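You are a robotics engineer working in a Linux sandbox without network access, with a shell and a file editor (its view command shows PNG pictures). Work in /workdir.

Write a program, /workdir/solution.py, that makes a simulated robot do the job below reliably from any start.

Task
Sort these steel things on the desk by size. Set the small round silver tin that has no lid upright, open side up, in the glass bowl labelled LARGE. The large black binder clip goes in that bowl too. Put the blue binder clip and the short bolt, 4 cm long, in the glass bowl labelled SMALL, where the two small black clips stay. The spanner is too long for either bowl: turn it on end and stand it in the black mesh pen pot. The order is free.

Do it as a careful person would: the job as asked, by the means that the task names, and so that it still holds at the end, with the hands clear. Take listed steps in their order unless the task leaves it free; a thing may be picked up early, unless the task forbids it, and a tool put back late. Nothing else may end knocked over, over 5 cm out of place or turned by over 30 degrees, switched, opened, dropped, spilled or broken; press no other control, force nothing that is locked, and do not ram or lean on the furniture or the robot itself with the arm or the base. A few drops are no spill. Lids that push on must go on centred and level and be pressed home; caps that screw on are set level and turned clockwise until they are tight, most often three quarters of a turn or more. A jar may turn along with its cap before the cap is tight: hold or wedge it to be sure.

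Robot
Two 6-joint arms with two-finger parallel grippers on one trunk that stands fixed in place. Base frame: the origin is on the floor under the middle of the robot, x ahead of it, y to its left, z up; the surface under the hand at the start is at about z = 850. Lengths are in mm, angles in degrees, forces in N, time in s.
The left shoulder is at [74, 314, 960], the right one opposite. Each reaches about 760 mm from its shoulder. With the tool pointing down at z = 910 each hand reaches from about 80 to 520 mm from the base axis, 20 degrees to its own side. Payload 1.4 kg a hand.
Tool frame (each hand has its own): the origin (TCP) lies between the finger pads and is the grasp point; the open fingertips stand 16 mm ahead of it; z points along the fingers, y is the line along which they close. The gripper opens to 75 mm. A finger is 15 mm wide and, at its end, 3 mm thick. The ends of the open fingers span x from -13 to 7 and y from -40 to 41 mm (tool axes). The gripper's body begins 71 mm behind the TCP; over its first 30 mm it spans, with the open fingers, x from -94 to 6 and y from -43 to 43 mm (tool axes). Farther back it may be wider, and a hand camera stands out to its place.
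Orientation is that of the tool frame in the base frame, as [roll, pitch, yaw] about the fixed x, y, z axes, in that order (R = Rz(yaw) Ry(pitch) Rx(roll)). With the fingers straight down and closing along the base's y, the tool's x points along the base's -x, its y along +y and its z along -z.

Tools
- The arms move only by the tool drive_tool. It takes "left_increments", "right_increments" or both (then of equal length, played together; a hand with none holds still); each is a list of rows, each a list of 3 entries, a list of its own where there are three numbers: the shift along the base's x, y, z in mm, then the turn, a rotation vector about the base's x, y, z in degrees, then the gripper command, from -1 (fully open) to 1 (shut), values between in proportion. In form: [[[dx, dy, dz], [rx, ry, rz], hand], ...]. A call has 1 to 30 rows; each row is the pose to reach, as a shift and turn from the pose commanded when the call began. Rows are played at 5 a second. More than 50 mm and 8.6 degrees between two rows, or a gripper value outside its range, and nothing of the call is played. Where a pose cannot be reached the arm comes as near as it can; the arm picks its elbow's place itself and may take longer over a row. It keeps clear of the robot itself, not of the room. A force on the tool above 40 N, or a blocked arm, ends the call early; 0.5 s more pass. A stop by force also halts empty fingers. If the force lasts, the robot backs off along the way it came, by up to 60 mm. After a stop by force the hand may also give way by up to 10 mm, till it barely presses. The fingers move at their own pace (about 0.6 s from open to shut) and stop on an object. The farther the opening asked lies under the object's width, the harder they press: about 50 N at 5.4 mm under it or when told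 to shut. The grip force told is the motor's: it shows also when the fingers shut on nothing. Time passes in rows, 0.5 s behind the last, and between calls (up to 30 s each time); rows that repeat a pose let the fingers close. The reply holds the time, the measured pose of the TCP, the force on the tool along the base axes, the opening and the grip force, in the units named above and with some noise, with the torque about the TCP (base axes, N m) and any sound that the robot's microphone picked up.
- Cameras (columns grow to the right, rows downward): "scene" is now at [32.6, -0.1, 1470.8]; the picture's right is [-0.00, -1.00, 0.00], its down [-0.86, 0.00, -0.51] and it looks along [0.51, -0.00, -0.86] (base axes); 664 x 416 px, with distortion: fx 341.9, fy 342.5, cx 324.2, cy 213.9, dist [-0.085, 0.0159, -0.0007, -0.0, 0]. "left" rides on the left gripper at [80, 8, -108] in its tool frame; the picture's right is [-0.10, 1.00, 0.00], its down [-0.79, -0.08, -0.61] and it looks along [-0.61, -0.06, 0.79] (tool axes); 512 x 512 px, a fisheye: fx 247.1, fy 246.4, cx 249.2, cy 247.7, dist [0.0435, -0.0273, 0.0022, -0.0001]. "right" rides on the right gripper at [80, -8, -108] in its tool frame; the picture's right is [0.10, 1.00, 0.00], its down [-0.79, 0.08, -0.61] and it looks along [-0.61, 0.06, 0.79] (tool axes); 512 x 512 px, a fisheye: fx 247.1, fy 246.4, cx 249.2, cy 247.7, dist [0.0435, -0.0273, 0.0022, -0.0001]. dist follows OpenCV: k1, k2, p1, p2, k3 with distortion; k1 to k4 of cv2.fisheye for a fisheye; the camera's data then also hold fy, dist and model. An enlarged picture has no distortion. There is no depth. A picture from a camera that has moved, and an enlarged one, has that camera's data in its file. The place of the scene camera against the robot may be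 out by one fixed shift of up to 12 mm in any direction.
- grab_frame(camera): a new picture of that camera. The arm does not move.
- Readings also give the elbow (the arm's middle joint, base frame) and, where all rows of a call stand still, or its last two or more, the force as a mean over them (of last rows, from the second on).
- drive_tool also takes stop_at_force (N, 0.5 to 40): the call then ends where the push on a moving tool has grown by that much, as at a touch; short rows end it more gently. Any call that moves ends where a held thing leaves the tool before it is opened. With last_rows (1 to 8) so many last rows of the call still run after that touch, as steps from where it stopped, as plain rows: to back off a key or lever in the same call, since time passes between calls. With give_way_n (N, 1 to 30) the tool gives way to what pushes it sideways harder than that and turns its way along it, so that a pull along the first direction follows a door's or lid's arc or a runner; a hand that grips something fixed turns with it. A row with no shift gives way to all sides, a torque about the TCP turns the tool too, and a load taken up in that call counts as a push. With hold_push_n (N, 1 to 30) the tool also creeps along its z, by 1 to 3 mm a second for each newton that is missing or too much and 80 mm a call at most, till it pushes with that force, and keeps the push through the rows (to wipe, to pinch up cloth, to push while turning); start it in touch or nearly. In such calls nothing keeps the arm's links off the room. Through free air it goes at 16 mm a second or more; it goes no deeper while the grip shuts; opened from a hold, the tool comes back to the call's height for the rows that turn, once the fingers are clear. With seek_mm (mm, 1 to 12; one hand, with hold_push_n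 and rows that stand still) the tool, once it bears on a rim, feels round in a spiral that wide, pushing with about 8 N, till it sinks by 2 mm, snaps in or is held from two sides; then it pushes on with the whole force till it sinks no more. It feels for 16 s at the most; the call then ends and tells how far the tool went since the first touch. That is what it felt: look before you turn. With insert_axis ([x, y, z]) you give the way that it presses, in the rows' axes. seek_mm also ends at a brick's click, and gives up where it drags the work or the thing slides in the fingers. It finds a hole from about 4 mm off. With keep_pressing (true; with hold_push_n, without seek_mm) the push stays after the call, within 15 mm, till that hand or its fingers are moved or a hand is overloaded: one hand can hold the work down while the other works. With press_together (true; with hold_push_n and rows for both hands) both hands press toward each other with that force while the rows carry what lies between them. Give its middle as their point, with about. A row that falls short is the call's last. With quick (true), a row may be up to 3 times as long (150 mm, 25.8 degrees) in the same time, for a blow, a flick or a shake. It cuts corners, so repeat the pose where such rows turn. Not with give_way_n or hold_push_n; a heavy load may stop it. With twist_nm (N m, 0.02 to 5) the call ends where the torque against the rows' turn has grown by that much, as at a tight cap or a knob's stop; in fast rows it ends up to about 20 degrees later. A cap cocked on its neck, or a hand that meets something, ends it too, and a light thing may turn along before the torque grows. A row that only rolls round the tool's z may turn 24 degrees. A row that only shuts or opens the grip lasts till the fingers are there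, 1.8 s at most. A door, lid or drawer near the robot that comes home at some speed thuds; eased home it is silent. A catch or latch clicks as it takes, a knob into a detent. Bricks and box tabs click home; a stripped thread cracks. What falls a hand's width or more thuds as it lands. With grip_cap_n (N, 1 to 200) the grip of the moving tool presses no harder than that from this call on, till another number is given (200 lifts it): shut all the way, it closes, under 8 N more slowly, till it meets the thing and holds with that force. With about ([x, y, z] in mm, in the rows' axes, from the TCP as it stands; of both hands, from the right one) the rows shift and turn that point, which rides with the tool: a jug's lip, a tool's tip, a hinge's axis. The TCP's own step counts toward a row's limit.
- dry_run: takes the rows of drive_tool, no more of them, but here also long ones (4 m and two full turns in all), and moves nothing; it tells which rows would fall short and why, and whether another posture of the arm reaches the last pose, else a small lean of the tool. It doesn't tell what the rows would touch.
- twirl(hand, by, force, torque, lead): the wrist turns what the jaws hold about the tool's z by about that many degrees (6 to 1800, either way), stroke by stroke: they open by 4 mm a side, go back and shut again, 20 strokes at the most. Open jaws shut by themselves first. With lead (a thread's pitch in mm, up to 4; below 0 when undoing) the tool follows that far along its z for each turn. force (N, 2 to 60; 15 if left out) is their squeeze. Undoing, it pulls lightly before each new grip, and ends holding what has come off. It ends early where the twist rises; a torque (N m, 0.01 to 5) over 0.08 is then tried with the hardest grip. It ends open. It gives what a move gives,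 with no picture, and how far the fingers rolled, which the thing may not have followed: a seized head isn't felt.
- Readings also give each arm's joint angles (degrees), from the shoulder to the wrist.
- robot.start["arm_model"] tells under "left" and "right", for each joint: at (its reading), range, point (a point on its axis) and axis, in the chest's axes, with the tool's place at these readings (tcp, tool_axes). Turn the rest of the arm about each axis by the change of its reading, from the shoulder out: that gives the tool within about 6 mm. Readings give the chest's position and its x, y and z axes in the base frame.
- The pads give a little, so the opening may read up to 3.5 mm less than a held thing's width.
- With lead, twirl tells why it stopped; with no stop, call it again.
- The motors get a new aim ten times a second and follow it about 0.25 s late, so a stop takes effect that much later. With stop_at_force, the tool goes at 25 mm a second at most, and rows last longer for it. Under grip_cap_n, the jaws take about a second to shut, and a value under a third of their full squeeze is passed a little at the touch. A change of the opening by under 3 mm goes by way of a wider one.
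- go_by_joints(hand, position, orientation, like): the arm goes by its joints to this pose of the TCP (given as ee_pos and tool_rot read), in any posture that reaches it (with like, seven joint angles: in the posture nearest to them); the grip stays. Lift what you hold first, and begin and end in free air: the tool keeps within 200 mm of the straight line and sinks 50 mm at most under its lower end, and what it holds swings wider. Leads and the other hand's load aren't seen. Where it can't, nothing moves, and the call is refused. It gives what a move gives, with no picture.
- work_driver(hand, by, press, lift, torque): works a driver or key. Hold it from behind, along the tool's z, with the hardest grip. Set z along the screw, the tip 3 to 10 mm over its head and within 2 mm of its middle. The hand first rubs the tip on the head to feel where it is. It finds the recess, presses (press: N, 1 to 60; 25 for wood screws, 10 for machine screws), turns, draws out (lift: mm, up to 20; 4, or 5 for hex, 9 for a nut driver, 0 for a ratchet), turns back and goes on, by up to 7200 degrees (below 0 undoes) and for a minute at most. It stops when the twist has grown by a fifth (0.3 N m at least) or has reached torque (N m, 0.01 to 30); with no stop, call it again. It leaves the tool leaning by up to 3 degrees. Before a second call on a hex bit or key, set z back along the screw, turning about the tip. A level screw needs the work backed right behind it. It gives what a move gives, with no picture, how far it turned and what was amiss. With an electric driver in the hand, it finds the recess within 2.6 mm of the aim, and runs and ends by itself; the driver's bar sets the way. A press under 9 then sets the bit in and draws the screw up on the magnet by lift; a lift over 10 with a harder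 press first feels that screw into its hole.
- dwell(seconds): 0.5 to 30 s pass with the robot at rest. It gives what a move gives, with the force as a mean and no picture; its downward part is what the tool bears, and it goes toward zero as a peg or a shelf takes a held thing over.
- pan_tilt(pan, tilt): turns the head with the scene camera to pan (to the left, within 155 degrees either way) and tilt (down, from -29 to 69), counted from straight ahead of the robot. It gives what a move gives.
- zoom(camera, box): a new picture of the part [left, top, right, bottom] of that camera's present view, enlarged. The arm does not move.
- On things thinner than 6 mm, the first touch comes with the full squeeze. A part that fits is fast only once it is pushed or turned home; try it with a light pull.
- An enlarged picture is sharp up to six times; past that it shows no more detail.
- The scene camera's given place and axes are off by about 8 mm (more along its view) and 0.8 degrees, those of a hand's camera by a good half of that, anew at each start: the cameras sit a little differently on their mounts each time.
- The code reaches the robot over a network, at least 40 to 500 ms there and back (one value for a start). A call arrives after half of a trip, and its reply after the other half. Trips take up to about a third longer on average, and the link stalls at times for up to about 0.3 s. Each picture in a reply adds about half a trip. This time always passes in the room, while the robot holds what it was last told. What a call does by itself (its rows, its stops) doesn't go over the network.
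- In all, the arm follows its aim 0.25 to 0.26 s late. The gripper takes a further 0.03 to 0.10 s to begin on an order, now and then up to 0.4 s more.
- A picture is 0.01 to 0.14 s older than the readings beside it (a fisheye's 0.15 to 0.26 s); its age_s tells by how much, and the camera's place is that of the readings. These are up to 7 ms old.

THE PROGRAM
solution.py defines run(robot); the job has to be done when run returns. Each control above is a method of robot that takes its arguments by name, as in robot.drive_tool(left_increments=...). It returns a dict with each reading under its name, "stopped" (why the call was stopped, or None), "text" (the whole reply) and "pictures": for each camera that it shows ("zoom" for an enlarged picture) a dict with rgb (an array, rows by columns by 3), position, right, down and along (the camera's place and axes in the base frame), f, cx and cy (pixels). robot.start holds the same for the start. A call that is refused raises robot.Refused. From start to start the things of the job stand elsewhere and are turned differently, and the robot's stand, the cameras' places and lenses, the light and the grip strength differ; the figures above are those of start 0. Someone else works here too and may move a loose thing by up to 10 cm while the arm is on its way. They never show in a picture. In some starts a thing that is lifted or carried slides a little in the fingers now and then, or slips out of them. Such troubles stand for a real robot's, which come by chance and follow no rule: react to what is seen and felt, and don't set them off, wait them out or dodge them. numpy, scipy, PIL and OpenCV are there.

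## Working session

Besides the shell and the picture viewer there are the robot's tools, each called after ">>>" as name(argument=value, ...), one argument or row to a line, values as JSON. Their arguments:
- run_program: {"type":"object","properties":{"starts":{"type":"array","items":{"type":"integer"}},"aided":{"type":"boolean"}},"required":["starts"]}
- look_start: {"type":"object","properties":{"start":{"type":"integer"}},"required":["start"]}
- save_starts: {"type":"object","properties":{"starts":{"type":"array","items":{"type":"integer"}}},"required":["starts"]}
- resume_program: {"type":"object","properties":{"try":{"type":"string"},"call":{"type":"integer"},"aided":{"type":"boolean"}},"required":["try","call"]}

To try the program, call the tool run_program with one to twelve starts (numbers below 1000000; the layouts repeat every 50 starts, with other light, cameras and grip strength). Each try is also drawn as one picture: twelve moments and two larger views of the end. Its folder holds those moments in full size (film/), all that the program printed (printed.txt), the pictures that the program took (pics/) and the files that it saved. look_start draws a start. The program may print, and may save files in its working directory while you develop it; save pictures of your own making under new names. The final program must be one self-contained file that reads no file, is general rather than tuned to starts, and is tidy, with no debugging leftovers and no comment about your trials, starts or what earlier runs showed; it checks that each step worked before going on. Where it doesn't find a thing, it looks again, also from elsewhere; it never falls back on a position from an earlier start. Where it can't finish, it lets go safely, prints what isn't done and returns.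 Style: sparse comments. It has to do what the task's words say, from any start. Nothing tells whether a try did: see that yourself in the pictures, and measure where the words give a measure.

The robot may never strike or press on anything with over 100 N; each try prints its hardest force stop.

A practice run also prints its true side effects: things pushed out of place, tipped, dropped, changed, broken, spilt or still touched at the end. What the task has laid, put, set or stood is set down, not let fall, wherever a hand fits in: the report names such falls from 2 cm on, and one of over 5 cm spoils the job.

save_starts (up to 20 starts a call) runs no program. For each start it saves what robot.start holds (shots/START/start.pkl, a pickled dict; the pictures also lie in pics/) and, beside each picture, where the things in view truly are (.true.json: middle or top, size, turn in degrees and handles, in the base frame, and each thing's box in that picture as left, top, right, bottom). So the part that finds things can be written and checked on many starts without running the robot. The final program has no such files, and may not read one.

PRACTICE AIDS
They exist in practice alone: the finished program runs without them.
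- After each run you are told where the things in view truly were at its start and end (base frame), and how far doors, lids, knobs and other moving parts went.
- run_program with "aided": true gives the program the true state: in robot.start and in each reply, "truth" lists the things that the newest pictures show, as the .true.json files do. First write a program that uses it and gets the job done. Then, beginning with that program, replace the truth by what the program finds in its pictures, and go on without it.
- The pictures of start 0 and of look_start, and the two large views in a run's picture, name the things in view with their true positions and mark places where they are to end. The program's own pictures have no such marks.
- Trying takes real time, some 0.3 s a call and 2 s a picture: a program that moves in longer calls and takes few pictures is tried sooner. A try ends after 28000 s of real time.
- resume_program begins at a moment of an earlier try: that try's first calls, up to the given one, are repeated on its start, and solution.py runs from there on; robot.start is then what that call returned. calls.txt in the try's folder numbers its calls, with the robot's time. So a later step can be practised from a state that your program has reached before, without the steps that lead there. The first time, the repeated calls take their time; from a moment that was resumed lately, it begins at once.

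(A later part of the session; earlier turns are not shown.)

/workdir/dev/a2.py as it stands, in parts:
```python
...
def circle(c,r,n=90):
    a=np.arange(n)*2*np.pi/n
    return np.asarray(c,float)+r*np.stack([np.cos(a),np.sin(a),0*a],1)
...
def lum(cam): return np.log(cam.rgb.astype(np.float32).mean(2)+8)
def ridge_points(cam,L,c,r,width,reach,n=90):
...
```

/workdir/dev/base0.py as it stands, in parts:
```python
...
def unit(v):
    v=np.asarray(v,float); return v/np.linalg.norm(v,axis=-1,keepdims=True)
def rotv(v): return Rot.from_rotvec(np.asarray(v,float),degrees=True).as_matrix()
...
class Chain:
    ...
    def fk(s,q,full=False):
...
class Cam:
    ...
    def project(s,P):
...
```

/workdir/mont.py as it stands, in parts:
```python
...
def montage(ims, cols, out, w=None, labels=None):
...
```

```bash
cd /workdir; echo $PYTHONPATH; python3 dev/a3.py
```

```text
left [ 5.9 15.3  2.  -0.5  5.  -1. ] tool [15.5  5.8  0.1] [ 5.  -1.   0.7] sd 2.3 0.5 [41, 0, 21] 0.12 [ 34.   6.  86.  70. 101. -60.]
left [-1.2  2.1  4.5  0.5  4.4  1.1] tool [-0.2  1.3 -5. ] [-2.8  3.2 -1.9] sd 0.7 0.2 [52, 9, 60] 0.18 [20. 26. 60. 83. 82. 52.]
left [-0.8  6.6 -2.   0.2  3.4 -0.3] tool [1.3 6.8 0.2] [-0.1  3.4 -0.5] sd 1.2 0.3 [53, 21, 10] 0.1 [17. 26. 57. 82. 80. 16.]
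left [-3.9 10.2 -7.6  0.4  1.  -0. ] tool [8.6 9.5 3.5] [-0.1  1.1 -0.2] sd 1.4 0.3 [36, 12, 41] 0.18 [23. 21. 69. 72. 81.  6.]
left [-0.7  8.  -8.9 -0.6  2.5 -1. ] tool [ 8.9 -4.   7. ] [ 2.7 -0.6  0.4] sd 1.0 0.4 [52, 0, 32] 0.25 [ 24.  39.  44.  66. 101. -61.]
left [ 0.3  6.4 -3.3  0.2  3.8 -0.4] tool [3.5 5.3 3.3] [1.6 3.4 0.5] sd 1.1 0.3 [54, 6, 6] 0.09 [20. 23. 61. 78. 98. -7.]
left [5.8 4.1 2.5 1.3 6.6 0.4] tool [-7.1 -2.  -1.3] [-5.6  3.3 -1.9] sd 0.8 0.3 [48, 16, 54] 0.42 [20. 29. 53. 71. 81. 66.]
left [3.3 2.4 2.  1.3 6.7 0.3] tool [-3.7 -2.1 -1.7] [-5.8  2.3 -2.8] sd 0.7 0.2 [34, 17, 52] 0.33 [17. 26. 68. 58. 71. 73.]
left [10.2 10.2  2.4  1.   7.1 -0.4] tool [10.7  9.7  2.5] [7.2 0.3 0.7] sd 1.5 0.5 [50, 0, 23] 0.24 [ 36.  18.  78.  60. 105. -60.]
left [ 4.4  7.6 -5.1 -0.8  4.7 -0.4] tool [7.2 3.1 6.5] [ 4.8 -0.2  0.2] sd 1.4 0.4 [52, 0, 43] 0.16 [ 21.  32.  46.  80.  99. -62.]
left [ 4.6 10.2  3.1  0.3  5.5 -0. ] tool [7.4 8.9 0.6] [5.  2.2 0.7] sd 1.7 0.3 [42, 0, 60] 0.2 [ 30.   9.  80.  68. 110. -41.]
left [ 0.1  8.7  3.7  0.6  5.7 -0.4] tool [ 7.7  4.9 -2.3] [5.3 2.  1.1] sd 2.0 0.4 [25, 0, 38] 0.09 [ 22.  18.  80.  51. 106. -54.]
left [-5.9  9.5 -8.3  1.6  1.   0. ] tool [ 5.  12.4  3.8] [-1.8  0.6  0.3] sd 1.1 0.3 [37, 33, 30] 0.22 [33. 28. 50. 79. 91. 47.]
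left [ 8.4 10.6  0.7  1.   5.4 -0.2] tool [12.5  5.   1.6] [ 5.5 -0.4 -0.3] sd 1.3 0.3 [55, 0, 51] 0.23 [ 40.   1.  93.  55. 101. -68.]
left [ 3.9 10.1 -6.3 -0.6  3.8 -0.5] tool [9.9 0.7 7.7] [ 3.8 -0.8  0.3] sd 0.9 0.4 [60, 0, 25] 0.21 [ 30.  30.  59.  70. 104. -63.]
left [-0.5  7.1 -2.7  2.1  3.2 -0.1] tool [-3.2  6.9 -0.4] [-3.4  1.5 -0.6] sd 1.6 0.3 [9, 37, 31] 0.15 [29. 27. 67. 62. 78. 62.]
right [ 0.9  2.4  3.   1.2  1.6 -2. ] tool [-3.  -0.8 -2.4] [-1.6  0.7  2.2] sd 0.6 0.3 [8, 60, 51] 0.17 [ 31.  23.  64.  70. 106. -33.]
right [-1.8  5.1 -2.1 -0.3  0.6 -1. ] tool [-4.6  2.7  2.3] [-0.4  0.7  0.9] sd 1.3 0.4 [45, 0, 48] 0.29 [ 33.  41.  37.  76.  91. -57.]
right [-1.5  3.2 -4.9  0.   0.4 -0.5] tool [-3.   2.5  4.6] [-0.3  0.1  0.5] sd 1.5 0.4 [25, 0, 41] 0.16 [ 35.  30.  59.  70.  93. -69.]
right [-1.1  2.3 -1.   0.3 -0.9 -1.8] tool [0.7 2.4 1.2] [ 0.5 -1.2  1.6] sd 1.0 0.3 [13, 29, 20] 0.13 [15. 15. 77. 72. 82. -1.]
right [ 0.4  1.6  1.7  1.6  1.4 -1.9] tool [-1.8 -0.2 -1.6] [-1.8  0.1  2.2] sd 0.9 0.3 [4, 60, 52] 0.18 [ 19.  13.  80.  66. 102. -46.]
right [ 5.7 -3.4 -0.4 -0.3  1.4 -2.1] tool [-6.4 -1.1  1.2] [1.3 0.  2.2] sd 0.5 0.2 [54, 42, 17] 0.11 [26. 40. 40. 70. 80. 53.]
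right [ 3.9  0.6  0.6 -0.3  1.1 -2.3] tool [-3.8  0.4  1.1] [1.2 0.3 2.3] sd 0.6 0.2 [49, 23, 9] 0.11 [30. 50. 16. 85. 84. 29.]
right [-0.8  3.2  4.6  1.3  1.6 -1.6] tool [-3.4  1.2 -4.4] [-1.7  0.1  2.1] sd 1.0 0.3 [7, 56, 54] 0.2 [ 18.   9.  84.  68.  92. -41.]
right [-2.6  2.7 -1.5  1.9  1.  -1.2] tool [-1.7  3.7  0.3] [-1.1 -0.9  2. ] sd 0.9 0.3 [4, 60, 34] 0.12 [ 10.  22.  64.  66.  91. -63.]
right [15.6 -6.9  1.5 -0.3  1.3  0.2] tool [-16.6   2.8   3.2] [0.9 0.9 0.1] sd 1.2 0.2 [45, 1, 58] 0.15 [19. 12. 85. 55. 83. 56.]
right [-3.4  7.6 10.2 -1.   2.9 -2.8] tool [-9.7 -1.5 -8.8] [-2.5  1.9  2.8] sd 0.8 0.3 [19, 21, 45] 0.2 [ 32.  12.  77.  64.  91. -65.]
right [-3.7  3.5 -0.1  0.9  1.1 -1.4] tool [-3.5  3.5 -1.2] [-0.9 -0.2  1.7] sd 1.1 0.3 [32, 59, 11] 0.07 [ 27.   2.  82.  73.  97. -64.]
right [ 3.1  1.9  8.8  0.8  1.9 -1.8] tool [-5.9  0.8 -7.5] [-1.   1.4  2.2] sd 1.0 0.3 [6, 51, 39] 0.22 [21. 20. 63. 81. 88. -1.]
right [-1.3 -2.5 -2.  -0.3 -1.4 -2.2] tool [ 0.5 -3.3  0.6] [ 0.1 -2.2  1.4] sd 0.7 0.3 [43, 28, 36] 0.24 [22. 31. 50. 76. 79. 46.]
right [ 14.2 -10.4  -0.8  -0.1   1.9   0.1] tool [-17.6   0.3   0.9] [1.2 1.3 0.5] sd 1.1 0.2 [55, 0, 53] 0.12 [28. 22. 61. 72. 79. 69.]
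right [12.9 -9.6  2.3 -0.   1.1  0.7] tool [-15.3  -5.    1.3] [ 0.2  1.2 -0.5] sd 0.7 0.2 [45, 7, 57] 0.12 [37. 27. 58. 74. 97. 54.]
```

```bash
cd /workdir; cat > dev/a4.py <<'E'
from a2 import *
out=pickle.load(open('dev/poses.pkl','rb'))
np.set_printoptions(linewidth=200,suppress=True,precision=1)
def design(o,ch,kind):
    p,R,pts,ax=[a[0] for a in ch.fk(o['q'],True)]
    J=np.hstack([np.radians(np.cross(ax,p-pts)),ax]).T  # 6x6 cols joints
    cam=np.array(o['cam']['position'])
    Mt=np.vstack([R,np.zeros((3,3))]); Mr=np.vstack([np.radians(np.cross(R.T,p-cam)).T,R])
    cols=[J,Mt,Mr]; pri=[2]*6+[4]*3+[.5]*3
    if 'gain' in kind:
        cols.append(J*((o['q']-[25,25,60,70,90,0])/57.3)); pri+=[4]*6
    if 'grav' in kind:
        m=[(1,(pts[1]+pts[2])/2,1.5),(2,(pts[2]+pts[3])/2,1.),(3,pts[3],.45),(4,pts[4],.4),(5,(pts[5]+p)/2-R[:,0]*20,.75)]
        tau=np.array([sum(w*9.81*np.cross(c-pts[j],[0,0,-1])@ax[j]/1000 for k,c,w in m if k>=j) for j in range(6)])
        cols.append(J*tau); pri+=[.5,.5,.5,3,3,3]
    if 'quad' in kind:
        cols.append(J*((o['q']-[25,25,60,70,90,0])/57.3)**2); pri+=[4]*6
    if 'base' in kind:
        cols.append(np.vstack([np.eye(3),np.zeros((3,3))])); pri+=[5]*3
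        cols.append(np.vstack([np.radians(np.cross(np.eye(3),p-pts[0])).T,np.eye(3)])); pri+=[1]*3
    return np.hstack(cols),np.array(pri,float),J
if __name__=='__main__':
  for kind in ['','gain','grav','gain grav','gain grav quad base']:
    print('==',kind)
    for run in ['004_start0','004_start1','004_start3']:
        for side in('left','right'):
            os_=[o for o in out if o['run']==run and o['side']==side and o['med']<.35 and o['sd'][3:].max()<.8]
            ch=Chain(os_[0]['model'],np.array([0,0,960.]))
            A=[];b=[];raw=[]
            for o in os_:
                D,pri,J=design(o,ch,kind); C=np.linalg.inv(o['H'])+np.diag([.5]*3+[.1]*3)**2
                Wt=np.linalg.cholesky(np.linalg.inv(C)).T
                A.append(Wt@D); b.append(Wt@o['x']); raw.append((D,o['x']))
            A=np.vstack(A+[np.diag(1/pri)]); b=np.concatenate(b+[0*pri])
            th=least_squares(lambda t:A@t-b,0*pri,jac=lambda t:A,loss='soft_l1').x
            e=np.array([x-D@th for D,x in raw])
            print(run[4:],side[0],len(os_),'rms',np.sqrt((e**2).mean(0)),'off',th[:6],'mount',th[6:12],th[12:24])
E
python3 dev/a4.py
```

```text
== 
start0 l 16 rms [2.1 1.8 1.9 0.4 0.7 0.5] off [ 0.5  1.9 -2.3  0.9  0.8  1.8] mount [ -1.3  -2.2 -13.2  -0.1  -0.6  -0. ] []
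start0 r 16 rms [6.  2.5 6.8 0.9 1.6 0.6] off [-0.7  4.  -6.8  6.8  0.1 -2. ] mount [ 0.7  3.1  7.9 -0.2 -0.6 -0.2] []
start1 l 15 rms [4.  3.4 5.2 0.5 2.2 0.4] off [-1.2  2.4 -2.6  3.3 -1.5 -0.8] mount [ 3.8  0.9 -1.2 -0.3 -0.8  0. ] []
start1 r 16 rms [3.9 3.1 3.7 0.6 1.1 1.1] off [-0.5  1.3 -3.   3.2 -0.2  1.5] mount [-4.8  2.7  3.5  0.1 -0.8  0. ] []
start3 l 15 rms [2.4 4.3 4.  0.7 1.2 0.6] off [-1.6  2.1 -2.4  3.5 -1.3  2.9] mount [ 8.3  4.7 -5.6  0.3 -0.8 -0.2] []
start3 r 16 rms [4.3 4.5 5.5 1.2 0.6 1. ] off [-1.3  4.6 -7.9  8.4 -1.6 -7.6] mount [ 0.5  4.8 13.8  0.2 -0.3 -0.2] []
== gain
start0 l 16 rms [1.9 1.9 1.7 0.4 0.6 0.4] off [ 0.5  1.6 -3.6  2.4  0.9  1.9] mount [-3.2 -2.  -6.3 -0.  -0.3 -0. ] [-0.7  0.9  0.5 -1.  -1.3 -0.1]
start0 r 16 rms [5.  2.2 6.7 0.9 1.3 0.5] off [ -0.6   6.1 -10.9   9.7   0.   -2. ] mount [ 2.4  1.5  8.7 -0.1 -0.4 -0.1] [-1.3  1.9  3.  -0.6 -1.9  0.2]
start1 l 15 rms [3.  2.4 4.6 0.4 1.5 0.5] off [-1.4  4.6 -6.2  5.6 -1.8 -1. ] mount [ 5.8  1.  -4.  -0.4 -0.8  0. ] [-2.1  0.4  1.6 -0.2 -1.2 -0.3]
start1 r 16 rms [4.  2.9 3.7 0.6 1.1 1.1] off [-0.5  1.7 -4.1  4.1 -0.3  1.5] mount [-4.8  1.8  4.6  0.1 -0.8  0. ] [-0.1  1.2  1.2 -0.2 -0.1 -0.1]
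start3 l 15 rms [2.2 3.4 2.6 0.6 0.8 0.6] off [-1.8  4.  -5.4  5.3 -1.7  3. ] mount [ 9.8  2.9 -9.4 -0.2 -0.8 -0.2] [-2.2  1.4  2.1  0.7 -0.4  0.1]
start3 r 16 rms [3.5 4.2 5.  1.1 0.6 1. ] off [ -1.2   6.8 -10.8   9.8  -1.6  -7.5] mount [ 3.2  5.3  9.2  0.5 -0.8 -0.3] [-1.6  0.8  2.3  1.2 -0.6 -0.6]
== grav
start0 l 16 rms [2.1 1.9 1.9 0.4 0.7 0.4] off [ 0.5  1.4 -4.1  1.3  0.9  1.8] mount [ -1.9  -2.2 -11.5  -0.1  -0.4  -0. ] [-0.   0.   0.3 -0.3  0.7  2. ]
start0 r 16 rms [5.6 2.5 6.8 0.9 1.3 0.5] off [ -0.8   6.6 -15.3   9.7  -0.1  -2.1] mount [ 1.8  2.9  7.2 -0.  -0.7 -0.2] [ 0.  -0.1  1.  -1.6  0.7 -1.2]
start1 l 15 rms [3.4 3.6 5.1 0.4 2.  0.4] off [-1.3  4.6 -5.3  3.8 -1.6 -0.7] mount [ 5.1  0.2 -2.2 -0.5 -0.7  0. ] [-0.  -0.2  0.2  0.4  0.8  6.9]
start1 r 16 rms [3.8 3.1 3.7 0.7 1.1 1.2] off [-0.5  1.3 -4.   4.1 -0.3  1.5] mount [-4.6  2.7  0.9  0.1 -0.9  0. ] [-0.   0.   0.2 -1.5 -0.9  1.1]
start3 l 15 rms [2.2 4.3 3.6 0.6 1.1 0.6] off [-1.6  2.8 -5.4  4.2 -1.4  3. ] mount [ 8.3  3.8 -3.5  0.  -0.6 -0.2] [-0.  -0.   0.3  0.3  1.4  0.6]
start3 r 16 rms [4.3 4.4 5.  1.2 0.6 1. ] off [ -1.3   7.3 -12.4   9.5  -1.7  -7.5] mount [ 3.2  6.   8.9  0.5 -0.8 -0.3] [-0.  -0.1  0.6 -1.  -0.7  7.9]
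== gain grav
start0 l 16 rms [1.6 1.9 1.7 0.4 0.7 0.4] off [ 0.5  0.6 -0.3  4.3  0.8  1.8] mount [-3.  -2.  -5.8  0.1 -0.4 -0. ] [-0.6 -0.6  0.  -3.7  0.7 -0.1  0.   0.1 -0.7 -2.1  2.3 -0. ]
start0 r 16 rms [4.9 2.3 6.7 0.9 1.3 0.5] off [-0.6  4.1 -2.   9.7  0.  -2. ] mount [ 2.5  1.2  9.5 -0.1 -0.4 -0.1] [-1.3  0.1  3.3 -3.  -1.2  0.2 -0.   0.2 -1.6  0.3  1.1  0.1]
start1 l 15 rms [2.7 2.3 3.7 0.4 1.4 0.5] off [-1.4  7.1 -0.   6.9 -1.8 -1. ] mount [ 5.7  1.8  0.5 -0.3 -0.8  0. ] [-2.   2.6  1.9 -2.8 -0.4 -0.3 -0.  -0.2 -1.3  0.2  2.   0.6]
start1 r 16 rms [3.9 2.9 3.9 0.7 1.2 1.1] off [-0.5  0.3 -0.5  5.3 -0.3  1.5] mount [-4.7  2.2  3.8  0.1 -0.8  0. ] [ 0.  -0.9  0.4 -2.   0.3 -0.1  0.   0.2 -0.6 -1.5  0.1  0.2]
start3 l 15 rms [2.1 3.3 2.7 0.6 0.9 0.6] off [-1.8  1.9 -0.4  4.1 -1.6  3.1] mount [ 9.6  3.2 -7.3 -0.2 -0.8 -0.2] [-2.   0.3  2.8  1.1 -1.   0.1  0.   0.2 -0.9  1.8 -0.3  0.3]
start3 r 16 rms [3.5 4.  4.9 1.1 0.6 1. ] off [-1.2  8.2 -2.9  9.2 -1.6 -7.4] mount [ 3.6  4.9 11.6  0.5 -0.8 -0.2] [-1.9  2.5  3.6  0.  -1.3 -0.6  0.  -0.1 -1.6  1.8  0.3  0.5]
== gain grav quad base
start0 l 16 rms [1.4 1.4 1.3 0.4 0.6 0.4] off [-0.1  2.  -0.7  2.3  1.   1.3] mount [-3.3 -2.1 -4.8 -0.1 -0.4 -0. ] [-1.6 -0.   0.8 -2.3 -0.2 -0.1 -0.   0.  -0.7 -0.8  1.  -0.2]
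start0 r 16 rms [5.  2.2 6.3 0.8 1.1 0.5] off [-0.2  2.4 -0.   3.3  0.4 -1.7] mount [ 3.7  0.8  6.  -0.3 -0.6 -0.1] [-1.2  0.6  1.3  0.4 -1.4  0.2  0.   0.1 -0.5  1.   0.4  0.1]
start1 l 15 rms [2.6 1.5 4.3 0.4 1.5 0.4] off [-0.1  3.4  1.1  5.1 -1.1 -0.2] mount [ 5.7  0.4  0.6 -0.4 -0.9  0. ] [-0.9  1.4  0.8 -1.6 -1.1 -0.2 -0.  -0.1 -0.7  0.2  0.5  0.4]
start1 r 16 rms [4.1 2.6 3.6 0.4 1.2 1. ] off [-0.4  1.2 -0.1  3.2  0.1  1.7] mount [-6.   0.7 16.2 -0.  -0.3  0.1] [-1.1 -2.7  0.6 -1.5 -2.4 -0.2  0.   0.5 -0.6  0.4  1.4  0.3]
start3 l 15 rms [1.9 2.8 2.7 0.5 0.9 0.6] off [-0.3  1.3 -0.2  3.2 -0.6  4.1] mount [ 9.2  1.6 -5.2 -0.3 -0.8 -0.2] [-0.9  0.   1.9  1.6 -1.   0.1 -0.   0.2 -0.3  2.1 -0.5  0.2]
start3 r 16 rms [2.8 4.3 4.  0.8 0.6 1. ] off [-0.9  1.1 -0.7  6.2 -1.1 -7. ] mount [ 4.   2.5 12.   0.  -0.5 -0.2] [-0.6 -2.1  0.1  0.5 -1.9 -0.4 -0.   0.4 -0.3  0.8  0.8  0.6]
```

```bash
cd /workdir; cat > dev/a5.py <<'E'
from a4 import *
for run,side in [('004_start1','left'),('004_start1','right'),('004_start0','right')]:
    os_=[o for o in out if o['run']==run and o['side']==side]
    log=pickle.load(open(f'runs/{run}/log.pkl','rb'))
    ch=Chain(os_[0]['model'],np.array([0,0,960.]))
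    print(run,side); prev=None
    for o in os_:
        D,pri,J=design(o,ch,'grav')
        p,R,pts,ax=[a[0] for a in ch.fk(o['q'],True)]
        tau=(np.linalg.pinv(J)@D[:,12:18]).diagonal()
        dq=np.linalg.solve(J,o['x'])
        print(o['q'].round(),'dq',dq,'pitchsum %.1f'%(dq[1]+dq[2]+dq[3]),'tau',np.array2string(tau[3:],precision=2),'mv',None if prev is None else np.sign(o['q']-prev).astype(int), o['med'].round(2)); prev=o['q']
E
python3 dev/a5.py
```

```text
004_start1 left
[ 34.   6.  86.  70. 101. -60.] dq [-4.6  2.6 -5.   5.5 -4.8 -4.3] pitchsum 3.1 tau [ 0.64 -0.15  0.01] mv None 0.12
[20. 26. 60. 83. 82. 52.] dq [-0.6  4.7 -8.2  7.7 -0.9  0.7] pitchsum 4.2 tau [ 0.47  0.11 -0.  ] mv [-1  1 -1  1 -1  1] 0.18
[17. 26. 57. 82. 80. 16.] dq [-1.2  3.2 -4.5  4.7 -1.1 -1.3] pitchsum 3.5 tau [ 0.53  0.12 -0.  ] mv [-1  1 -1 -1 -1 -1] 0.1
[23. 21. 69. 72. 81.  6.] dq [-1.2 -1.1  3.2 -0.8 -0.4 -1.2] pitchsum 1.3 tau [ 0.61  0.12 -0.  ] mv [ 1 -1  1 -1  1 -1] 0.18
[ 24.  39.  44.  66. 101. -61.] dq [-1.5  0.3  0.3  1.1 -2.6 -1.3] pitchsum 1.8 tau [ 0.92 -0.13  0.01] mv [ 1  1 -1 -1  1 -1] 0.25
[20. 23. 61. 78. 98. -7.] dq [-1.4  3.4 -4.7  4.7 -1.7 -1.4] pitchsum 3.4 tau [ 0.62 -0.1   0.  ] mv [-1 -1  1  1 -1  1] 0.09
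[20. 29. 53. 71. 81. 66.] dq [ -1.1  10.6 -19.3  15.3  -1.2  -0.2] pitchsum 6.7 tau [ 0.84  0.12 -0.01] mv [-1  1 -1 -1 -1  1] 0.42
[17. 26. 68. 58. 71. 73.] dq [ -0.6   7.2 -13.1  12.7  -0.8   0. ] pitchsum 6.8 tau [ 0.83  0.22 -0.01] mv [-1 -1  1 -1 -1  1] 0.33
[ 36.  18.  78.  60. 105. -60.] dq [ -3.5   6.3 -11.8  11.2  -4.7  -2.2] pitchsum 5.7 tau [ 0.78 -0.19  0.01] mv [ 1 -1  1  1  1 -1] 0.24
[ 21.  32.  46.  80.  99. -62.] dq [ -2.1   6.6 -11.3   8.6  -3.2  -1.5] pitchsum 3.9 tau [ 0.72 -0.12  0.01] mv [-1  1 -1  1 -1 -1] 0.16
[ 30.   9.  80.  68. 110. -41.] dq [-3.   4.5 -7.9  7.7 -3.5 -1.9] pitchsum 4.3 tau [ 0.75 -0.24  0.01] mv [ 1 -1  1 -1  1  1] 0.2
[ 22.  18.  80.  51. 106. -54.] dq [-1.8  4.1 -8.9 10.  -2.5 -1.1] pitchsum 5.3 tau [ 0.93 -0.19  0.01] mv [-1  1  0 -1 -1 -1] 0.09
[33. 28. 50. 79. 91. 47.] dq [-0.3 -2.   4.6 -0.9  0.7 -0.6] pitchsum 1.7 tau [ 0.74  0.   -0.  ] mv [ 1  1 -1  1 -1  1] 0.22
[ 40.   1.  93.  55. 101. -68.] dq [-3.8  4.  -6.9  7.3 -4.4 -2.1] pitchsum 4.4 tau [ 0.92 -0.13  0.01] mv [ 1 -1  1 -1  1 -1] 0.23
[ 30.  30.  59.  70. 104. -63.] dq [-2.4  2.5 -3.9  4.  -3.3 -1.9] pitchsum 2.6 tau [ 0.7  -0.18  0.01] mv [-1  1 -1  1  1  1] 0.21
[29. 27. 67. 62. 78. 62.] dq [-0.7  3.  -5.1  6.1 -0.1 -0.9] pitchsum 4.0 tau [ 0.77  0.16 -0.01] mv [-1 -1  1 -1 -1  1] 0.15
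004_start1 right
[ 31.  23.  64.  70. 106. -33.] dq [-0.4  2.7 -5.3  4.1 -1.1  2.3] pitchsum 1.4 tau [ 0.72 -0.2   0.01] mv None 0.17
[ 33.  41.  37.  76.  91. -57.] dq [ 0.8  2.  -3.3  2.   0.7  1.6] pitchsum 0.7 tau [ 0.8  -0.03  0.01] mv [ 1  1 -1  1 -1 -1] 0.29
[ 35.  30.  59.  70.  93. -69.] dq [ 0.4  0.3  0.5 -0.5  0.1  0.9] pitchsum 0.4 tau [ 0.72 -0.05  0.01] mv [ 1 -1  1 -1  1 -1] 0.16
[15. 15. 77. 72. 82. -1.] dq [ 0.4 -1.4  2.1 -2.   0.6  2.2] pitchsum -1.3 tau [ 0.57  0.1  -0.  ] mv [-1 -1  1  1 -1  1] 0.13
[ 19.  13.  80.  66. 102. -46.] dq [-0.5  1.8 -3.4  2.8 -1.4  2. ] pitchsum 1.3 tau [ 0.68 -0.15  0.01] mv [ 1 -1  1 -1  1 -1] 0.18
[26. 40. 40. 70. 80. 53.] dq [-0.6  3.  -5.6  3.7  0.4  1.5] pitchsum 1.1 tau [ 0.91  0.12 -0.01] mv [ 1  1 -1  1 -1  1] 0.11
[30. 50. 16. 85. 84. 29.] dq [ -0.   37.5 -76.3  39.6   0.9   2.1] pitchsum 0.8 tau [ 0.88  0.07 -0.  ] mv [ 1  1 -1  1  1 -1] 0.11
[ 18.   9.  84.  68.  92. -41.] dq [-0.2  1.6 -3.4  3.  -1.2  1.9] pitchsum 1.2 tau [ 0.65 -0.03  0.  ] mv [-1 -1  1 -1  1 -1] 0.2
[ 10.  22.  64.  66.  91. -63.] dq [-0.2  0.4 -0.8  1.  -1.4  1.8] pitchsum 0.6 tau [ 0.86 -0.02  0.01] mv [-1  1 -1 -1 -1 -1] 0.12
[19. 12. 85. 55. 83. 56.] dq [-2.   4.2 -5.9  3.2 -1.2 -1.8] pitchsum 1.5 tau [ 0.89  0.09 -0.01] mv [ 1 -1  1 -1 -1  1] 0.15
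[ 32.  12.  77.  64.  91. -65.] dq [ 1.5  4.4 -9.   7.7  1.3  4.1] pitchsum 3.0 tau [ 0.83 -0.02  0.01] mv [ 1  1 -1  1  1 -1] 0.2
[ 27.   2.  82.  73.  97. -64.] dq [ 0.5  0.6 -1.2  1.4 -0.4  2.2] pitchsum 0.8 tau [ 0.77 -0.1   0.01] mv [-1 -1  1  1  1  1] 0.07
[21. 20. 63. 81. 88. -1.] dq [-0.6  3.5 -7.1  5.1 -1.1  1.6] pitchsum 1.5 tau [ 0.57  0.02 -0.  ] mv [-1  1 -1  1 -1  1] 0.22
[22. 31. 50. 76. 79. 46.] dq [ 0.3 -3.6  6.4 -4.3  1.8  1.9] pitchsum -1.5 tau [ 0.77  0.13 -0.01] mv [ 1  1 -1 -1 -1  1] 0.24
[28. 22. 61. 72. 79. 69.] dq [-2.6  4.2 -6.2  4.1 -1.9 -2.2] pitchsum 2.1 tau [ 0.79  0.14 -0.01] mv [ 1 -1  1 -1 -1  1] 0.12
[37. 27. 58. 74. 97. 54.] dq [-2.5  2.7 -4.7  2.7 -1.7 -2.8] pitchsum 0.6 tau [ 0.68 -0.07 -0.  ] mv [ 1  1 -1  1  1 -1] 0.12
004_start0 right
[ 31.  24.  65.  69. 106. -34.] dq [-1.6  3.9 -5.1  4.8 -1.7 -3.1] pitchsum 3.6 tau [ 0.73 -0.2   0.01] mv None 0.18
[ 33.  41.  37.  77.  92. -57.] dq [ -1.5   9.1 -15.6  11.4  -1.5  -2.9] pitchsum 4.9 tau [ 0.8  -0.03  0.01] mv [ 1  1 -1  1 -1 -1] 0.29
[ 35.  29.  60.  70.  93. -69.] dq [-1.4  6.1 -9.2  8.3 -1.2 -3. ] pitchsum 5.1 tau [ 0.72 -0.05  0.01] mv [ 1 -1  1 -1  1 -1] 0.33
[15. 15. 77. 72. 82. -1.] dq [ 0.2  5.3 -7.8  7.7  0.3 -1.5] pitchsum 5.3 tau [ 0.57  0.1  -0.  ] mv [-1 -1  1  1 -1  1] 0.23
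[ 19.  13.  80.  66. 102. -46.] dq [ -2.5  10.4 -10.8   7.3  -4.7  -4.6] pitchsum 6.9 tau [ 0.68 -0.15  0.01] mv [ 1 -1  1 -1  1 -1] 0.21
[26. 40. 40. 70. 80. 54.] dq [  0.    9.2 -15.5  10.9   1.   -1.4] pitchsum 4.6 tau [ 0.92  0.12 -0.01] mv [ 1  1 -1  1 -1  1] 0.31
[30. 50. 18. 81. 85. 28.] dq [ -0.3  23.  -43.7  25.1   0.3  -1.4] pitchsum 4.3 tau [ 0.95  0.06 -0.  ] mv [ 1  1 -1  1  1 -1] 0.3
[ 19.   7.  86.  70.  95. -40.] dq [-2.  -0.5  3.6 -1.8 -2.4 -3.7] pitchsum 1.3 tau [ 0.61 -0.07  0.  ] mv [-1 -1  1 -1  1 -1] 0.12
[ 10.  22.  64.  66.  91. -64.] dq [-0.5  5.2 -9.7  9.7  0.4 -2.3] pitchsum 5.2 tau [ 0.87 -0.02  0.01] mv [-1  1 -1 -1 -1 -1] 0.14
[19. 12. 85. 54. 83. 56.] dq [ 0.5  4.5 -6.3  6.4  1.4 -0.7] pitchsum 4.6 tau [ 0.89  0.09 -0.01] mv [ 1 -1  1 -1 -1  1] 0.28
[ 32.  13.  77.  65.  91. -64.] dq [-1.6  4.9 -6.7  6.8 -1.2 -2.8] pitchsum 5.0 tau [ 0.82 -0.02  0.01] mv [ 1  1 -1  1  1 -1] 0.28
[ 27.   2.  82.  72.  97. -64.] dq [-0.5  5.6 -8.5  8.4  0.  -2.1] pitchsum 5.4 tau [ 0.77 -0.09  0.01] mv [-1 -1  1  1  1  1] 0.2
[21. 20. 63. 81. 88. -1.] dq [ -0.3   7.  -10.6   8.9  -0.2  -2.1] pitchsum 5.4 tau [ 0.57  0.02 -0.  ] mv [-1  1 -1  1 -1  1] 0.27
[23. 31. 49. 76. 80. 46.] dq [  0.2   7.6 -12.3   9.3   1.2  -1.2] pitchsum 4.5 tau [ 0.77  0.13 -0.01] mv [ 1  1 -1 -1 -1  1] 0.31
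[28. 23. 60. 72. 79. 68.] dq [-0.3  6.8 -9.9  7.8  0.6 -1.8] pitchsum 4.7 tau [ 0.79  0.14 -0.01] mv [ 1 -1  1 -1 -1  1] 0.32
[37. 27. 58. 74. 97. 54.] dq [-0.8  6.4 -9.8  7.9 -0.3 -1.9] pitchsum 4.5 tau [ 0.68 -0.07 -0.  ] mv [ 1  1 -1  1  1 -1] 0.3
```

```bash
cd /workdir; cat > dev/a6.py <<'E'
from a4 import *
run,side='004_start0','right'
def about(cam,x,tcp):
    c=copy.copy(cam); R=rotv(x[3:6]); c.p=tcp+x[:3]+R@(cam.p-tcp); c.R=R@cam.R; return c
os_=[o for o in out if o['run']==run and o['side']==side]
log=pickle.load(open(f'runs/{run}/log.pkl','rb')); M,W,xs,rings=pickle.load(open(f'runs/{run}/map.pkl','rb'))
es=[e for e in log if e[0]=='pic' and e[1]==side]
X,Y=np.meshgrid(np.arange(850,250,-1.),np.arange(600,-600,-1.),indexing='ij'); PP=np.stack([X,Y,0*X+850],-1)
ims=[]
for k in (0,1,4,7,9,12):
    o=os_[k]; c=about(Cam(es[k][4]),o['x'],o['tcp']); u=c.project(PP).astype(np.float32)
    I=cv2.remap(c.rgb,u[...,0],u[...,1],1).mean(2); m=M.mean(2)
    im=np.dstack([m*1.3,m*1.3,I]).clip(0,255).astype(np.uint8)[60:560,300:960]; ims.append(im); print(k,o['x'],o['cnt'])
montage(ims,2,'v/a.png')
E
python3 dev/a6.py
```

```text
0 [ 5.5 -7.8 -6.4 -2.   4.   1.7] [10, 46, 18]
1 [ 6.1 -7.7 -8.6 -2.6  4.2  1.8] [29, 60, 39]
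4 [ 21.    1.2 -18.9   0.1   8.4   3.5] [0, 38, 0]
7 [ -1.7  -7.9 -14.9   0.6   1.9   2.3] [0, 35, 22]
9 [ 2.  -0.2 -5.4 -3.   3.7  0.4] [24, 50, 50]
12 [ 3.2 -2.   1.5 -2.3  4.8  1.8] [10, 46, 20]
```

View /workdir/v/a.png

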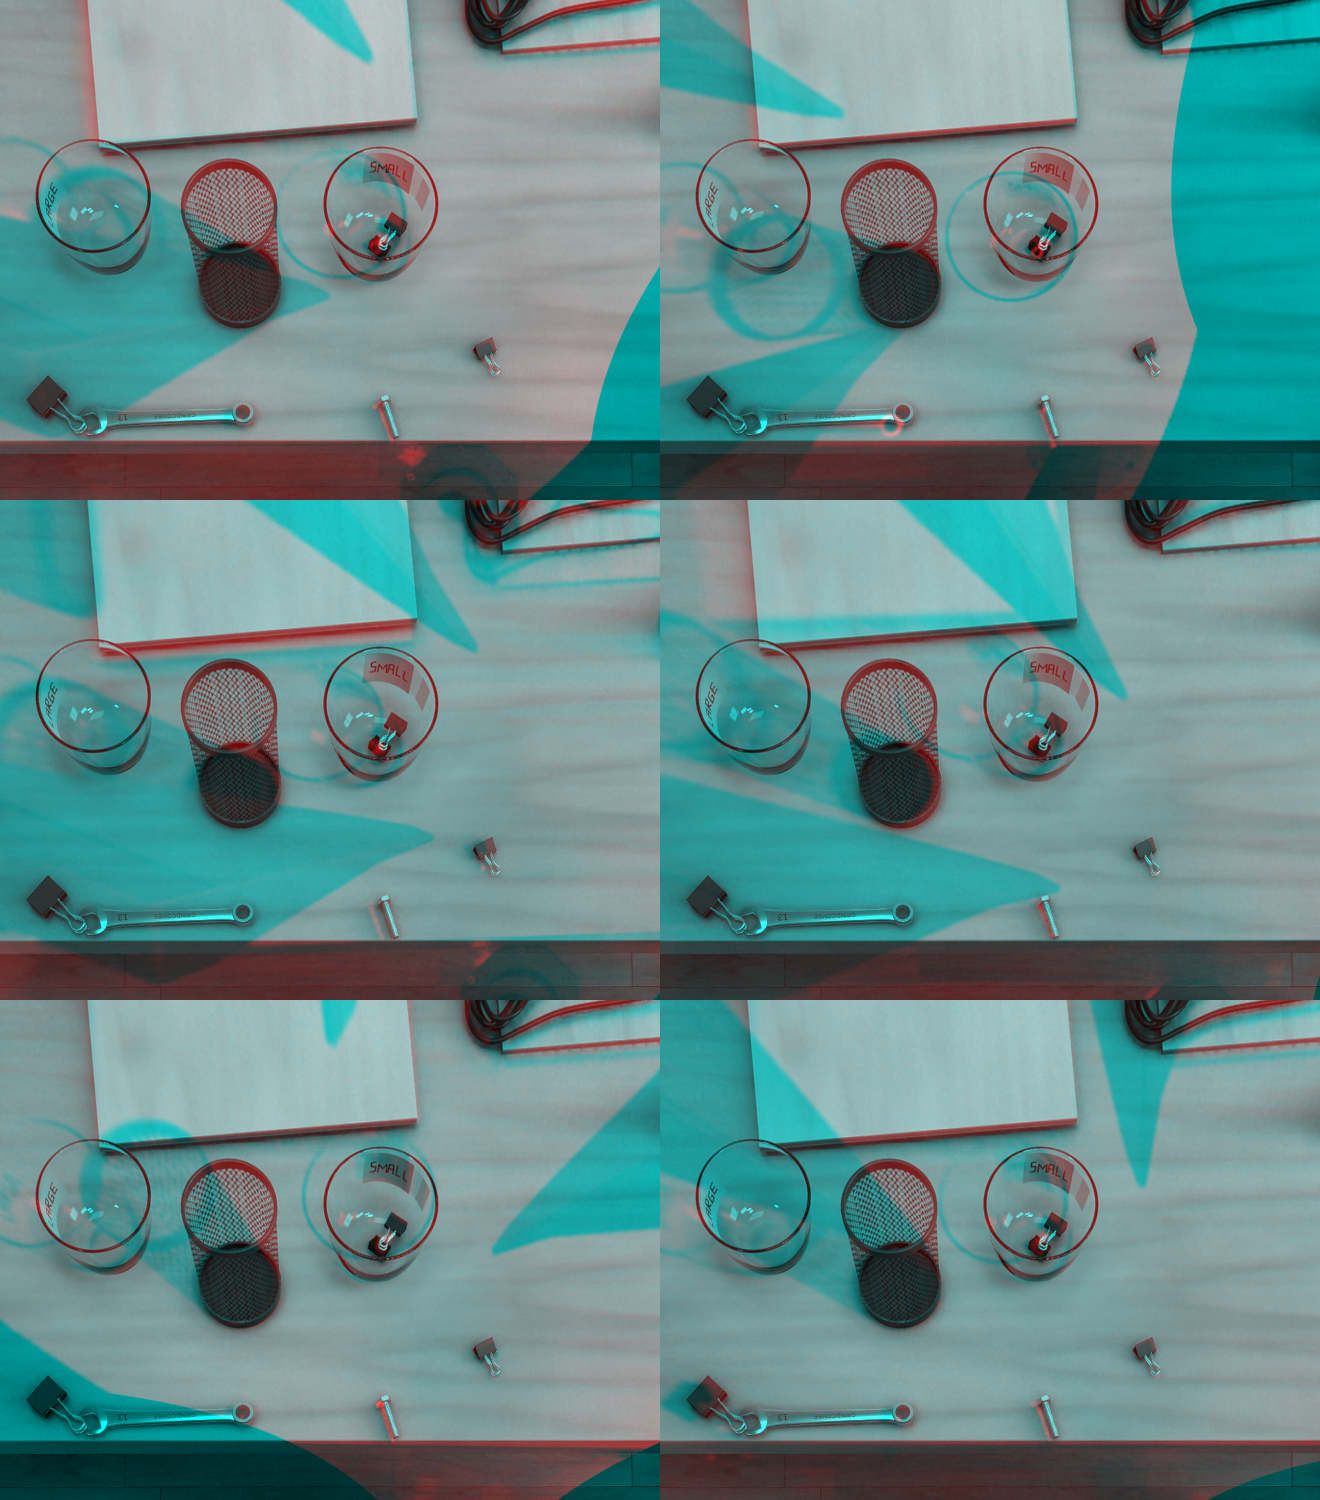

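```bash
cd /workdir; cat > dev/a7.py <<'E'
from a2 import *
import time
np.set_printoptions(linewidth=200,suppress=True,precision=1)
def gripmask(rgbs):
    m=(np.percentile([r.mean(2) for r in rgbs],80,axis=0)<95)
    m=cv2.morphologyEx(m.astype(np.uint8),cv2.MORPH_OPEN,np.ones((3,3))); m[345:]=1
    return cv2.dilate(m,np.ones((9,9)))>0
def about(cam,x,tcp):
    c=copy.copy(cam); R=rotv(x[3:6]); c.p=tcp+x[:3]+R@(cam.p-tcp); c.R=R@cam.R; return c
def samp(I,u,cv=0): return map_coordinates(I,[u[...,1],u[...,0]],order=1,cval=cv)
g=lambda a,s:cv2.GaussianBlur(a,(0,0),s)
def feat(l,m,s):
    m=m.astype(np.float32); l=l.astype(np.float32)
    d=(g(l*m,s)/(g(m,s)+1e-4)-g(l*m,3.5*s)/(g(m,3.5*s)+1e-4))*m
    return d/np.sqrt(g(d*d,4*s)+0.006**2)
S=2.
X,Y=np.meshgrid(np.arange(850,250,-S),np.arange(600,-600,-S),indexing='ij'); PP=np.stack([X,Y,0*X+850],-1)
def shadow(p,rings):
    m=np.zeros(X.shape,np.uint8)
    for c,r,w in rings:
        P=np.vstack([circle(c,r+8,24),circle([c[0],c[1],850],r+6,24)])
        if p[2]<c[2]+20: continue
        Q=p+(P-p)*((850-p[2])/(P[:,2]-p[2]))[:,None]
        cv2.fillConvexPoly(m,cv2.convexHull(np.stack([(600-Q[:,1])/S,(850-Q[:,0])/S],1).astype(np.int32)),1)
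    return m>0
old=pickle.load(open('dev/poses.pkl','rb')); out=[]
for run in ['004_start0','004_start1','004_start3']:
    log=pickle.load(open(f'runs/{run}/log.pkl','rb'))
    M,W,xs,rings=pickle.load(open(f'runs/{run}/map.pkl','rb'))
    l0=np.log(g(M.mean(2),.8)[::2,::2]+8); W=cv2.erode(W.astype(np.uint8),np.ones((5,5)))[::2,::2]>0
    prof=np.median(l0[:,200:400],1); edge=X[np.argmin(np.diff(prof[150:-25]))+150,0]
    m0=W&~shadow(np.array([42,0,1480.]),rings)&(X>edge-10)&(X<edge+290)
    for side in('left','right'):
        es=[e for e in log if e[0]=='pic' and e[1]==side]; os_=[o for o in old if o['run']==run and o['side']==side]
        gm=gripmask([e[4]['rgb'] for e in es]); gmf=gm.astype(np.float32)
        xm=np.median([o['x'] for o in os_],0)
        for e,o in zip(es,os_):
            cam=Cam(e[4]); L=lum(cam); tcp=o['tcp']; best=None
            for x in (o['x'],xm):
              for s,reach in ((4,5),(3,4),(2,3),(1.3,2),(1.,2),(1,1.5)):
                c=about(cam,x,tcp); u=c.project(PP).astype(np.float32)
                m=m0&(cv2.remap(gmf,u[...,0],u[...,1],1,borderValue=1)<.1)&~shadow(c.p,rings)&(unit(PP-c.p)[...,2]<-.45)
                A=feat(l0,m,s); B=feat(cv2.remap(L,u[...,0],u[...,1],1),m,s)
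                mm=cv2.erode(m.astype(np.uint8),np.ones((3,3)))>0
                P=PP[mm]; uu=u[mm]; gy,gx=np.gradient((A+B)/2); G=np.stack([-gy[mm],-gx[mm]],1)/S
                # d(plane point)/d(pose)
                d=P-c.p; Jp=np.concatenate([np.tile(np.eye(3),(len(P),1,1)),np.radians(np.cross(np.eye(3)[None],(P-tcp-x[:3])[:,None])).transpose(0,2,1)],2)
                Jp=Jp[:,:2]-(d[:,:2]/d[:,2:])[:,:,None]*Jp[:,2:]
                J=np.einsum('ni,nij->nj',G,Jp); r=(B-A)[mm]
                w=1/(1+g((B-A)**2,3*s)[mm]/.25)**2/(s*s*6)/.3
                H=J.T@(J*w[:,None]); b=J.T@(w*r)
                obs=[]
                for rg in rings:
                    Pk,uk,nk=ridge_points(c,L,*rg,reach,60); ok=samp(gmf,uk,1)<.5; obs.append((Pk[ok],uk[ok],nk[ok]))
                Pk,uk,nk=[np.vstack(a) for a in zip(*obs)]
                f=lambda z:((about(cam,z,tcp).project(Pk)-uk)*nk).sum(1)
                r0=f(x); Jr=np.stack([(f(x+.01*v)-r0)/.01 for v in np.eye(6)],1); wr=1/(1+(r0/(reach/3))**2)/.6**2/2
                H=H+Jr.T@(Jr*wr[:,None])+np.eye(6)*1e-3; b=b-Jr.T@(wr*r0)
                x=x+np.linalg.solve(H,b)
              sc=(A*B)[mm].sum()/np.sqrt((A*A)[mm].sum()*(B*B)[mm].sum())
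              if best is None or sc>best[0]: best=(sc,x,H,np.median(np.abs(r0)))
            n=dict(o); n.update(x=best[1],H=best[2],score=best[0],med=best[3],sd=np.sqrt(np.diag(np.linalg.inv(best[2])))); out.append(n)
            if run=='004_start0' and side=='right': print(o['x'],'->',n['x'],round(n['score'],2),n['sd'],n['med'].round(2))
pickle.dump(out,open('dev/poses2.pkl','wb'))
E
python3 dev/a7.py; sed -i "s/poses.pkl/poses2.pkl/; s/o\['med'\]<.35 and o\['sd'\]\[3:\].max()<.8/o['score']>.5/" dev/a4.py; sed -i "s/for kind in \[.*\]:/for kind in ['','gain','grav']:/" dev/a4.py;  python3 dev/a4.py
```

```text
[ 5.5 -7.8 -6.4 -2.   4.   1.7] -> [ 3.5 -6.6 -7.2 -2.3  3.1  1.7] 0.83 [0.3 0.3 0.2 0.1 0.1 0. ] 0.28
[ 6.1 -7.7 -8.6 -2.6  4.2  1.8] -> [  3.2  -7.1 -11.3  -2.5   2.9   1.6] 0.69 [0.3 0.2 0.2 0.1 0.1 0. ] 0.25
[ 6.4 -6.5 -6.9 -3.   4.4  1.8] -> [  3.6  -6.9 -10.3  -2.5   2.9   1.6] 0.67 [0.3 0.2 0.2 0.1 0.1 0. ] 0.29
[-0.4 -1.3  1.8 -2.   4.7  1.5] -> [-0.4 -1.6 -5.8 -1.6  2.6  2. ] 0.81 [0.2 0.3 0.3 0.1 0.1 0. ] 0.51
[ 21.    1.2 -18.9   0.1   8.4   3.5] -> [ 1.8 -4.  -7.7 -1.8  3.5  1.7] 0.86 [0.3 0.3 0.3 0.1 0.1 0. ] 0.08
[  5.2  -0.8 -11.   -3.3   3.2   0.8] -> [  2.5  -2.7 -13.   -2.9   1.9   1.1] 0.76 [0.3 0.2 0.2 0.  0.1 0. ] 0.32
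[  0.1  -5.2 -14.7  -3.    3.1   0.7] -> [ -1.9  -6.7 -16.7  -2.8   1.9   1.1] 0.69 [0.3 0.2 0.2 0.  0.1 0. ] 0.45
[ -1.7  -7.9 -14.9   0.6   1.9   2.3] -> [ 0.4 -3.8 -6.5 -1.4  3.1  2.3] 0.85 [0.3 0.4 0.4 0.1 0.1 0. ] 0.53
[-1.8 -6.6  2.3 -2.3  4.9  1.3] -> [  0.7   0.  -11.2  -1.4   3.5   1.8] 0.85 [0.5 0.4 0.2 0.1 0.1 0. ] 0.18
[ 2.  -0.2 -5.4 -3.   3.7  0.4] -> [ 3.5 -1.5 -8.5 -2.8  2.8  1.1] 0.79 [0.3 0.3 0.2 0.  0.1 0. ] 0.54
[ 5.8 -6.5 -4.7 -2.7  4.2  1.5] -> [ 3.7 -6.5 -9.6 -2.4  2.9  1.7] 0.67 [0.4 0.3 0.3 0.1 0.1 0. ] 0.37
[ 2.5 -2.7  4.9 -3.3  4.7  1.5] -> [ 4.  -2.6 -7.1 -2.5  3.4  2. ] 0.75 [0.5 0.4 0.4 0.1 0.1 0. ] 0.29
[ 3.2 -2.   1.5 -2.3  4.8  1.8] -> [ 0.3 -1.2 -6.8 -2.1  2.5  1.9] 0.8 [0.3 0.3 0.3 0.  0.1 0. ] 0.22
[ 4.1 -0.4 -5.8 -3.1  3.4  0.8] -> [  2.6  -2.9 -10.   -2.5   2.1   1.3] 0.75 [0.3 0.2 0.2 0.  0.1 0. ] 0.28
[ 7.6 -1.4 -7.4 -3.2  3.2  1. ] -> [  3.2  -3.3 -10.7  -2.9   1.7   1.2] 0.72 [0.3 0.2 0.2 0.  0.1 0. ] 0.3
[ 5.5 -3.9 -4.1 -3.1  3.5  1. ] -> [ 2.9 -5.3 -7.4 -3.1  2.   1.5] 0.8 [0.2 0.2 0.2 0.  0.1 0. ] 0.54
== 
start0 l 16 rms [0.7 0.7 1.4 0.1 0.2 0.2] off [ 0.6  0.1 -0.2 -0.2  1.   1.7] mount [-1.8 -1.8 -7.3  0.1 -0.7 -0. ] []
start0 r 16 rms [1.6 1.7 1.7 0.2 0.2 0.2] off [-0.6  3.2 -4.8  5.4  0.2 -2.3] mount [ 0.7  2.2  8.3 -0.1 -0.6 -0.1] []
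start1 l 16 rms [1.4 3.  2.2 0.2 0.4 0.2] off [-1.5  3.9 -4.3  4.2 -1.9 -1.1] mount [ 2.8  1.2 -5.2 -0.4 -0.5  0. ] []
start1 r 16 rms [0.8 0.8 0.5 0.3 0.2 0.1] off [-0.4  1.  -1.3  1.6 -0.2  1.8] mount [-5.2  1.9 -1.1  0.2 -0.5  0. ] []
start3 l 16 rms [1.3 3.9 2.2 0.3 0.3 0.2] off [-1.9  4.  -4.6  4.7 -1.8  2.3] mount [  6.9   3.  -11.6  -0.4  -0.4  -0.2] []
start3 r 16 rms [2.8 2.  2.6 0.3 0.3 0.2] off [-1.   4.5 -7.5  8.2 -1.  -7.2] mount [ 1.   3.7 14.8 -0.2 -0.6 -0.2] []
== gain
start0 l 16 rms [0.7 0.9 0.7 0.1 0.2 0.1] off [ 0.6 -0.1 -0.6  0.5  1.   1.7] mount [-2.6 -1.8 -4.1  0.1 -0.5 -0. ] [-0.5  0.9  0.  -0.7 -0.7 -0.1]
start0 r 16 rms [1.1 1.1 1.2 0.2 0.3 0.2] off [-0.5  3.4 -4.9  5.1  0.2 -2.3] mount [ 1.5  1.8  6.3 -0.  -0.5 -0.1] [-1.3 -0.8 -0.  -1.  -0.9 -0. ]
start1 l 16 rms [1.5 1.8 0.8 0.3 0.3 0.2] off [-1.4  4.  -5.2  5.1 -1.8 -1.1] mount [ 2.5  1.9 -2.5 -0.3 -0.5  0. ] [-2.  -0.6  0.8 -0.4 -0.7 -0.1]
start1 r 16 rms [0.7 0.8 0.6 0.3 0.2 0.1] off [-0.4  0.9 -1.8  2.1 -0.2  1.7] mount [-5.4  1.8  1.3  0.2 -0.4  0. ] [-0.4  0.3  0.2 -0.6 -1.   0. ]
start3 l 16 rms [1.3 2.4 1.2 0.3 0.3 0.1] off [-1.9  4.2 -5.6  5.7 -1.8  2.3] mount [ 6.7  3.2 -8.9 -0.4 -0.6 -0.2] [-1.7  0.4  1.5  0.1  0.3 -0.1]
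start3 r 16 rms [1.6 1.1 1.7 0.4 0.4 0.2] off [-0.9  4.9 -6.8  7.  -1.1 -7.1] mount [ 2.9  2.7  8.7 -0.  -0.6 -0.2] [-2.1 -0.5  0.7 -0.7 -0.7 -0. ]
== grav
start0 l 16 rms [0.8 0.7 0.7 0.1 0.2 0.2] off [ 0.6 -1.3 -2.   0.2  1.   1.7] mount [-2.5 -1.8 -4.3  0.1 -0.5 -0. ] [0.  0.1 0.3 0.2 0.8 3.1]
start0 r 16 rms [1.6 1.8 1.  0.1 0.2 0.2] off [-0.6  4.4 -5.1  4.8  0.1 -2.3] mount [ 1.   2.3  7.8 -0.  -0.5 -0.2] [ 0.  -0.1  0.   0.9  0.9  0.6]
start1 l 16 rms [1.5 3.4 0.8 0.2 0.3 0.2] off [-1.4  5.8 -7.7  4.9 -1.8 -1.1] mount [ 2.9  1.9 -3.5 -0.3 -0.5 -0. ] [ 0.  -0.2  0.5  0.   0.8 19.1]
start1 r 16 rms [0.8 0.8 0.5 0.3 0.2 0.1] off [-0.4  0.7 -3.2  2.1 -0.2  1.7] mount [-5.5  1.8  1.2  0.1 -0.4  0. ] [ 0.   0.   0.3 -0.   1.1  0. ]
start3 l 16 rms [1.4 4.1 1.1 0.3 0.3 0.2] off [-1.8  5.5 -8.4  5.7 -1.8  2.4] mount [  6.8   3.1 -10.6  -0.4  -0.6  -0.2] [ 0.  -0.1  0.6 -0.6 -0.8 11.8]
start3 r 16 rms [2.6 2.2 1.6 0.3 0.4 0.2] off [-1.1  6.1 -7.8  7.2 -1.1 -7.2] mount [ 2.2  3.9 13.  -0.  -0.5 -0.2] [-0.  -0.2  0.1  0.7  1.1  1.3]
```

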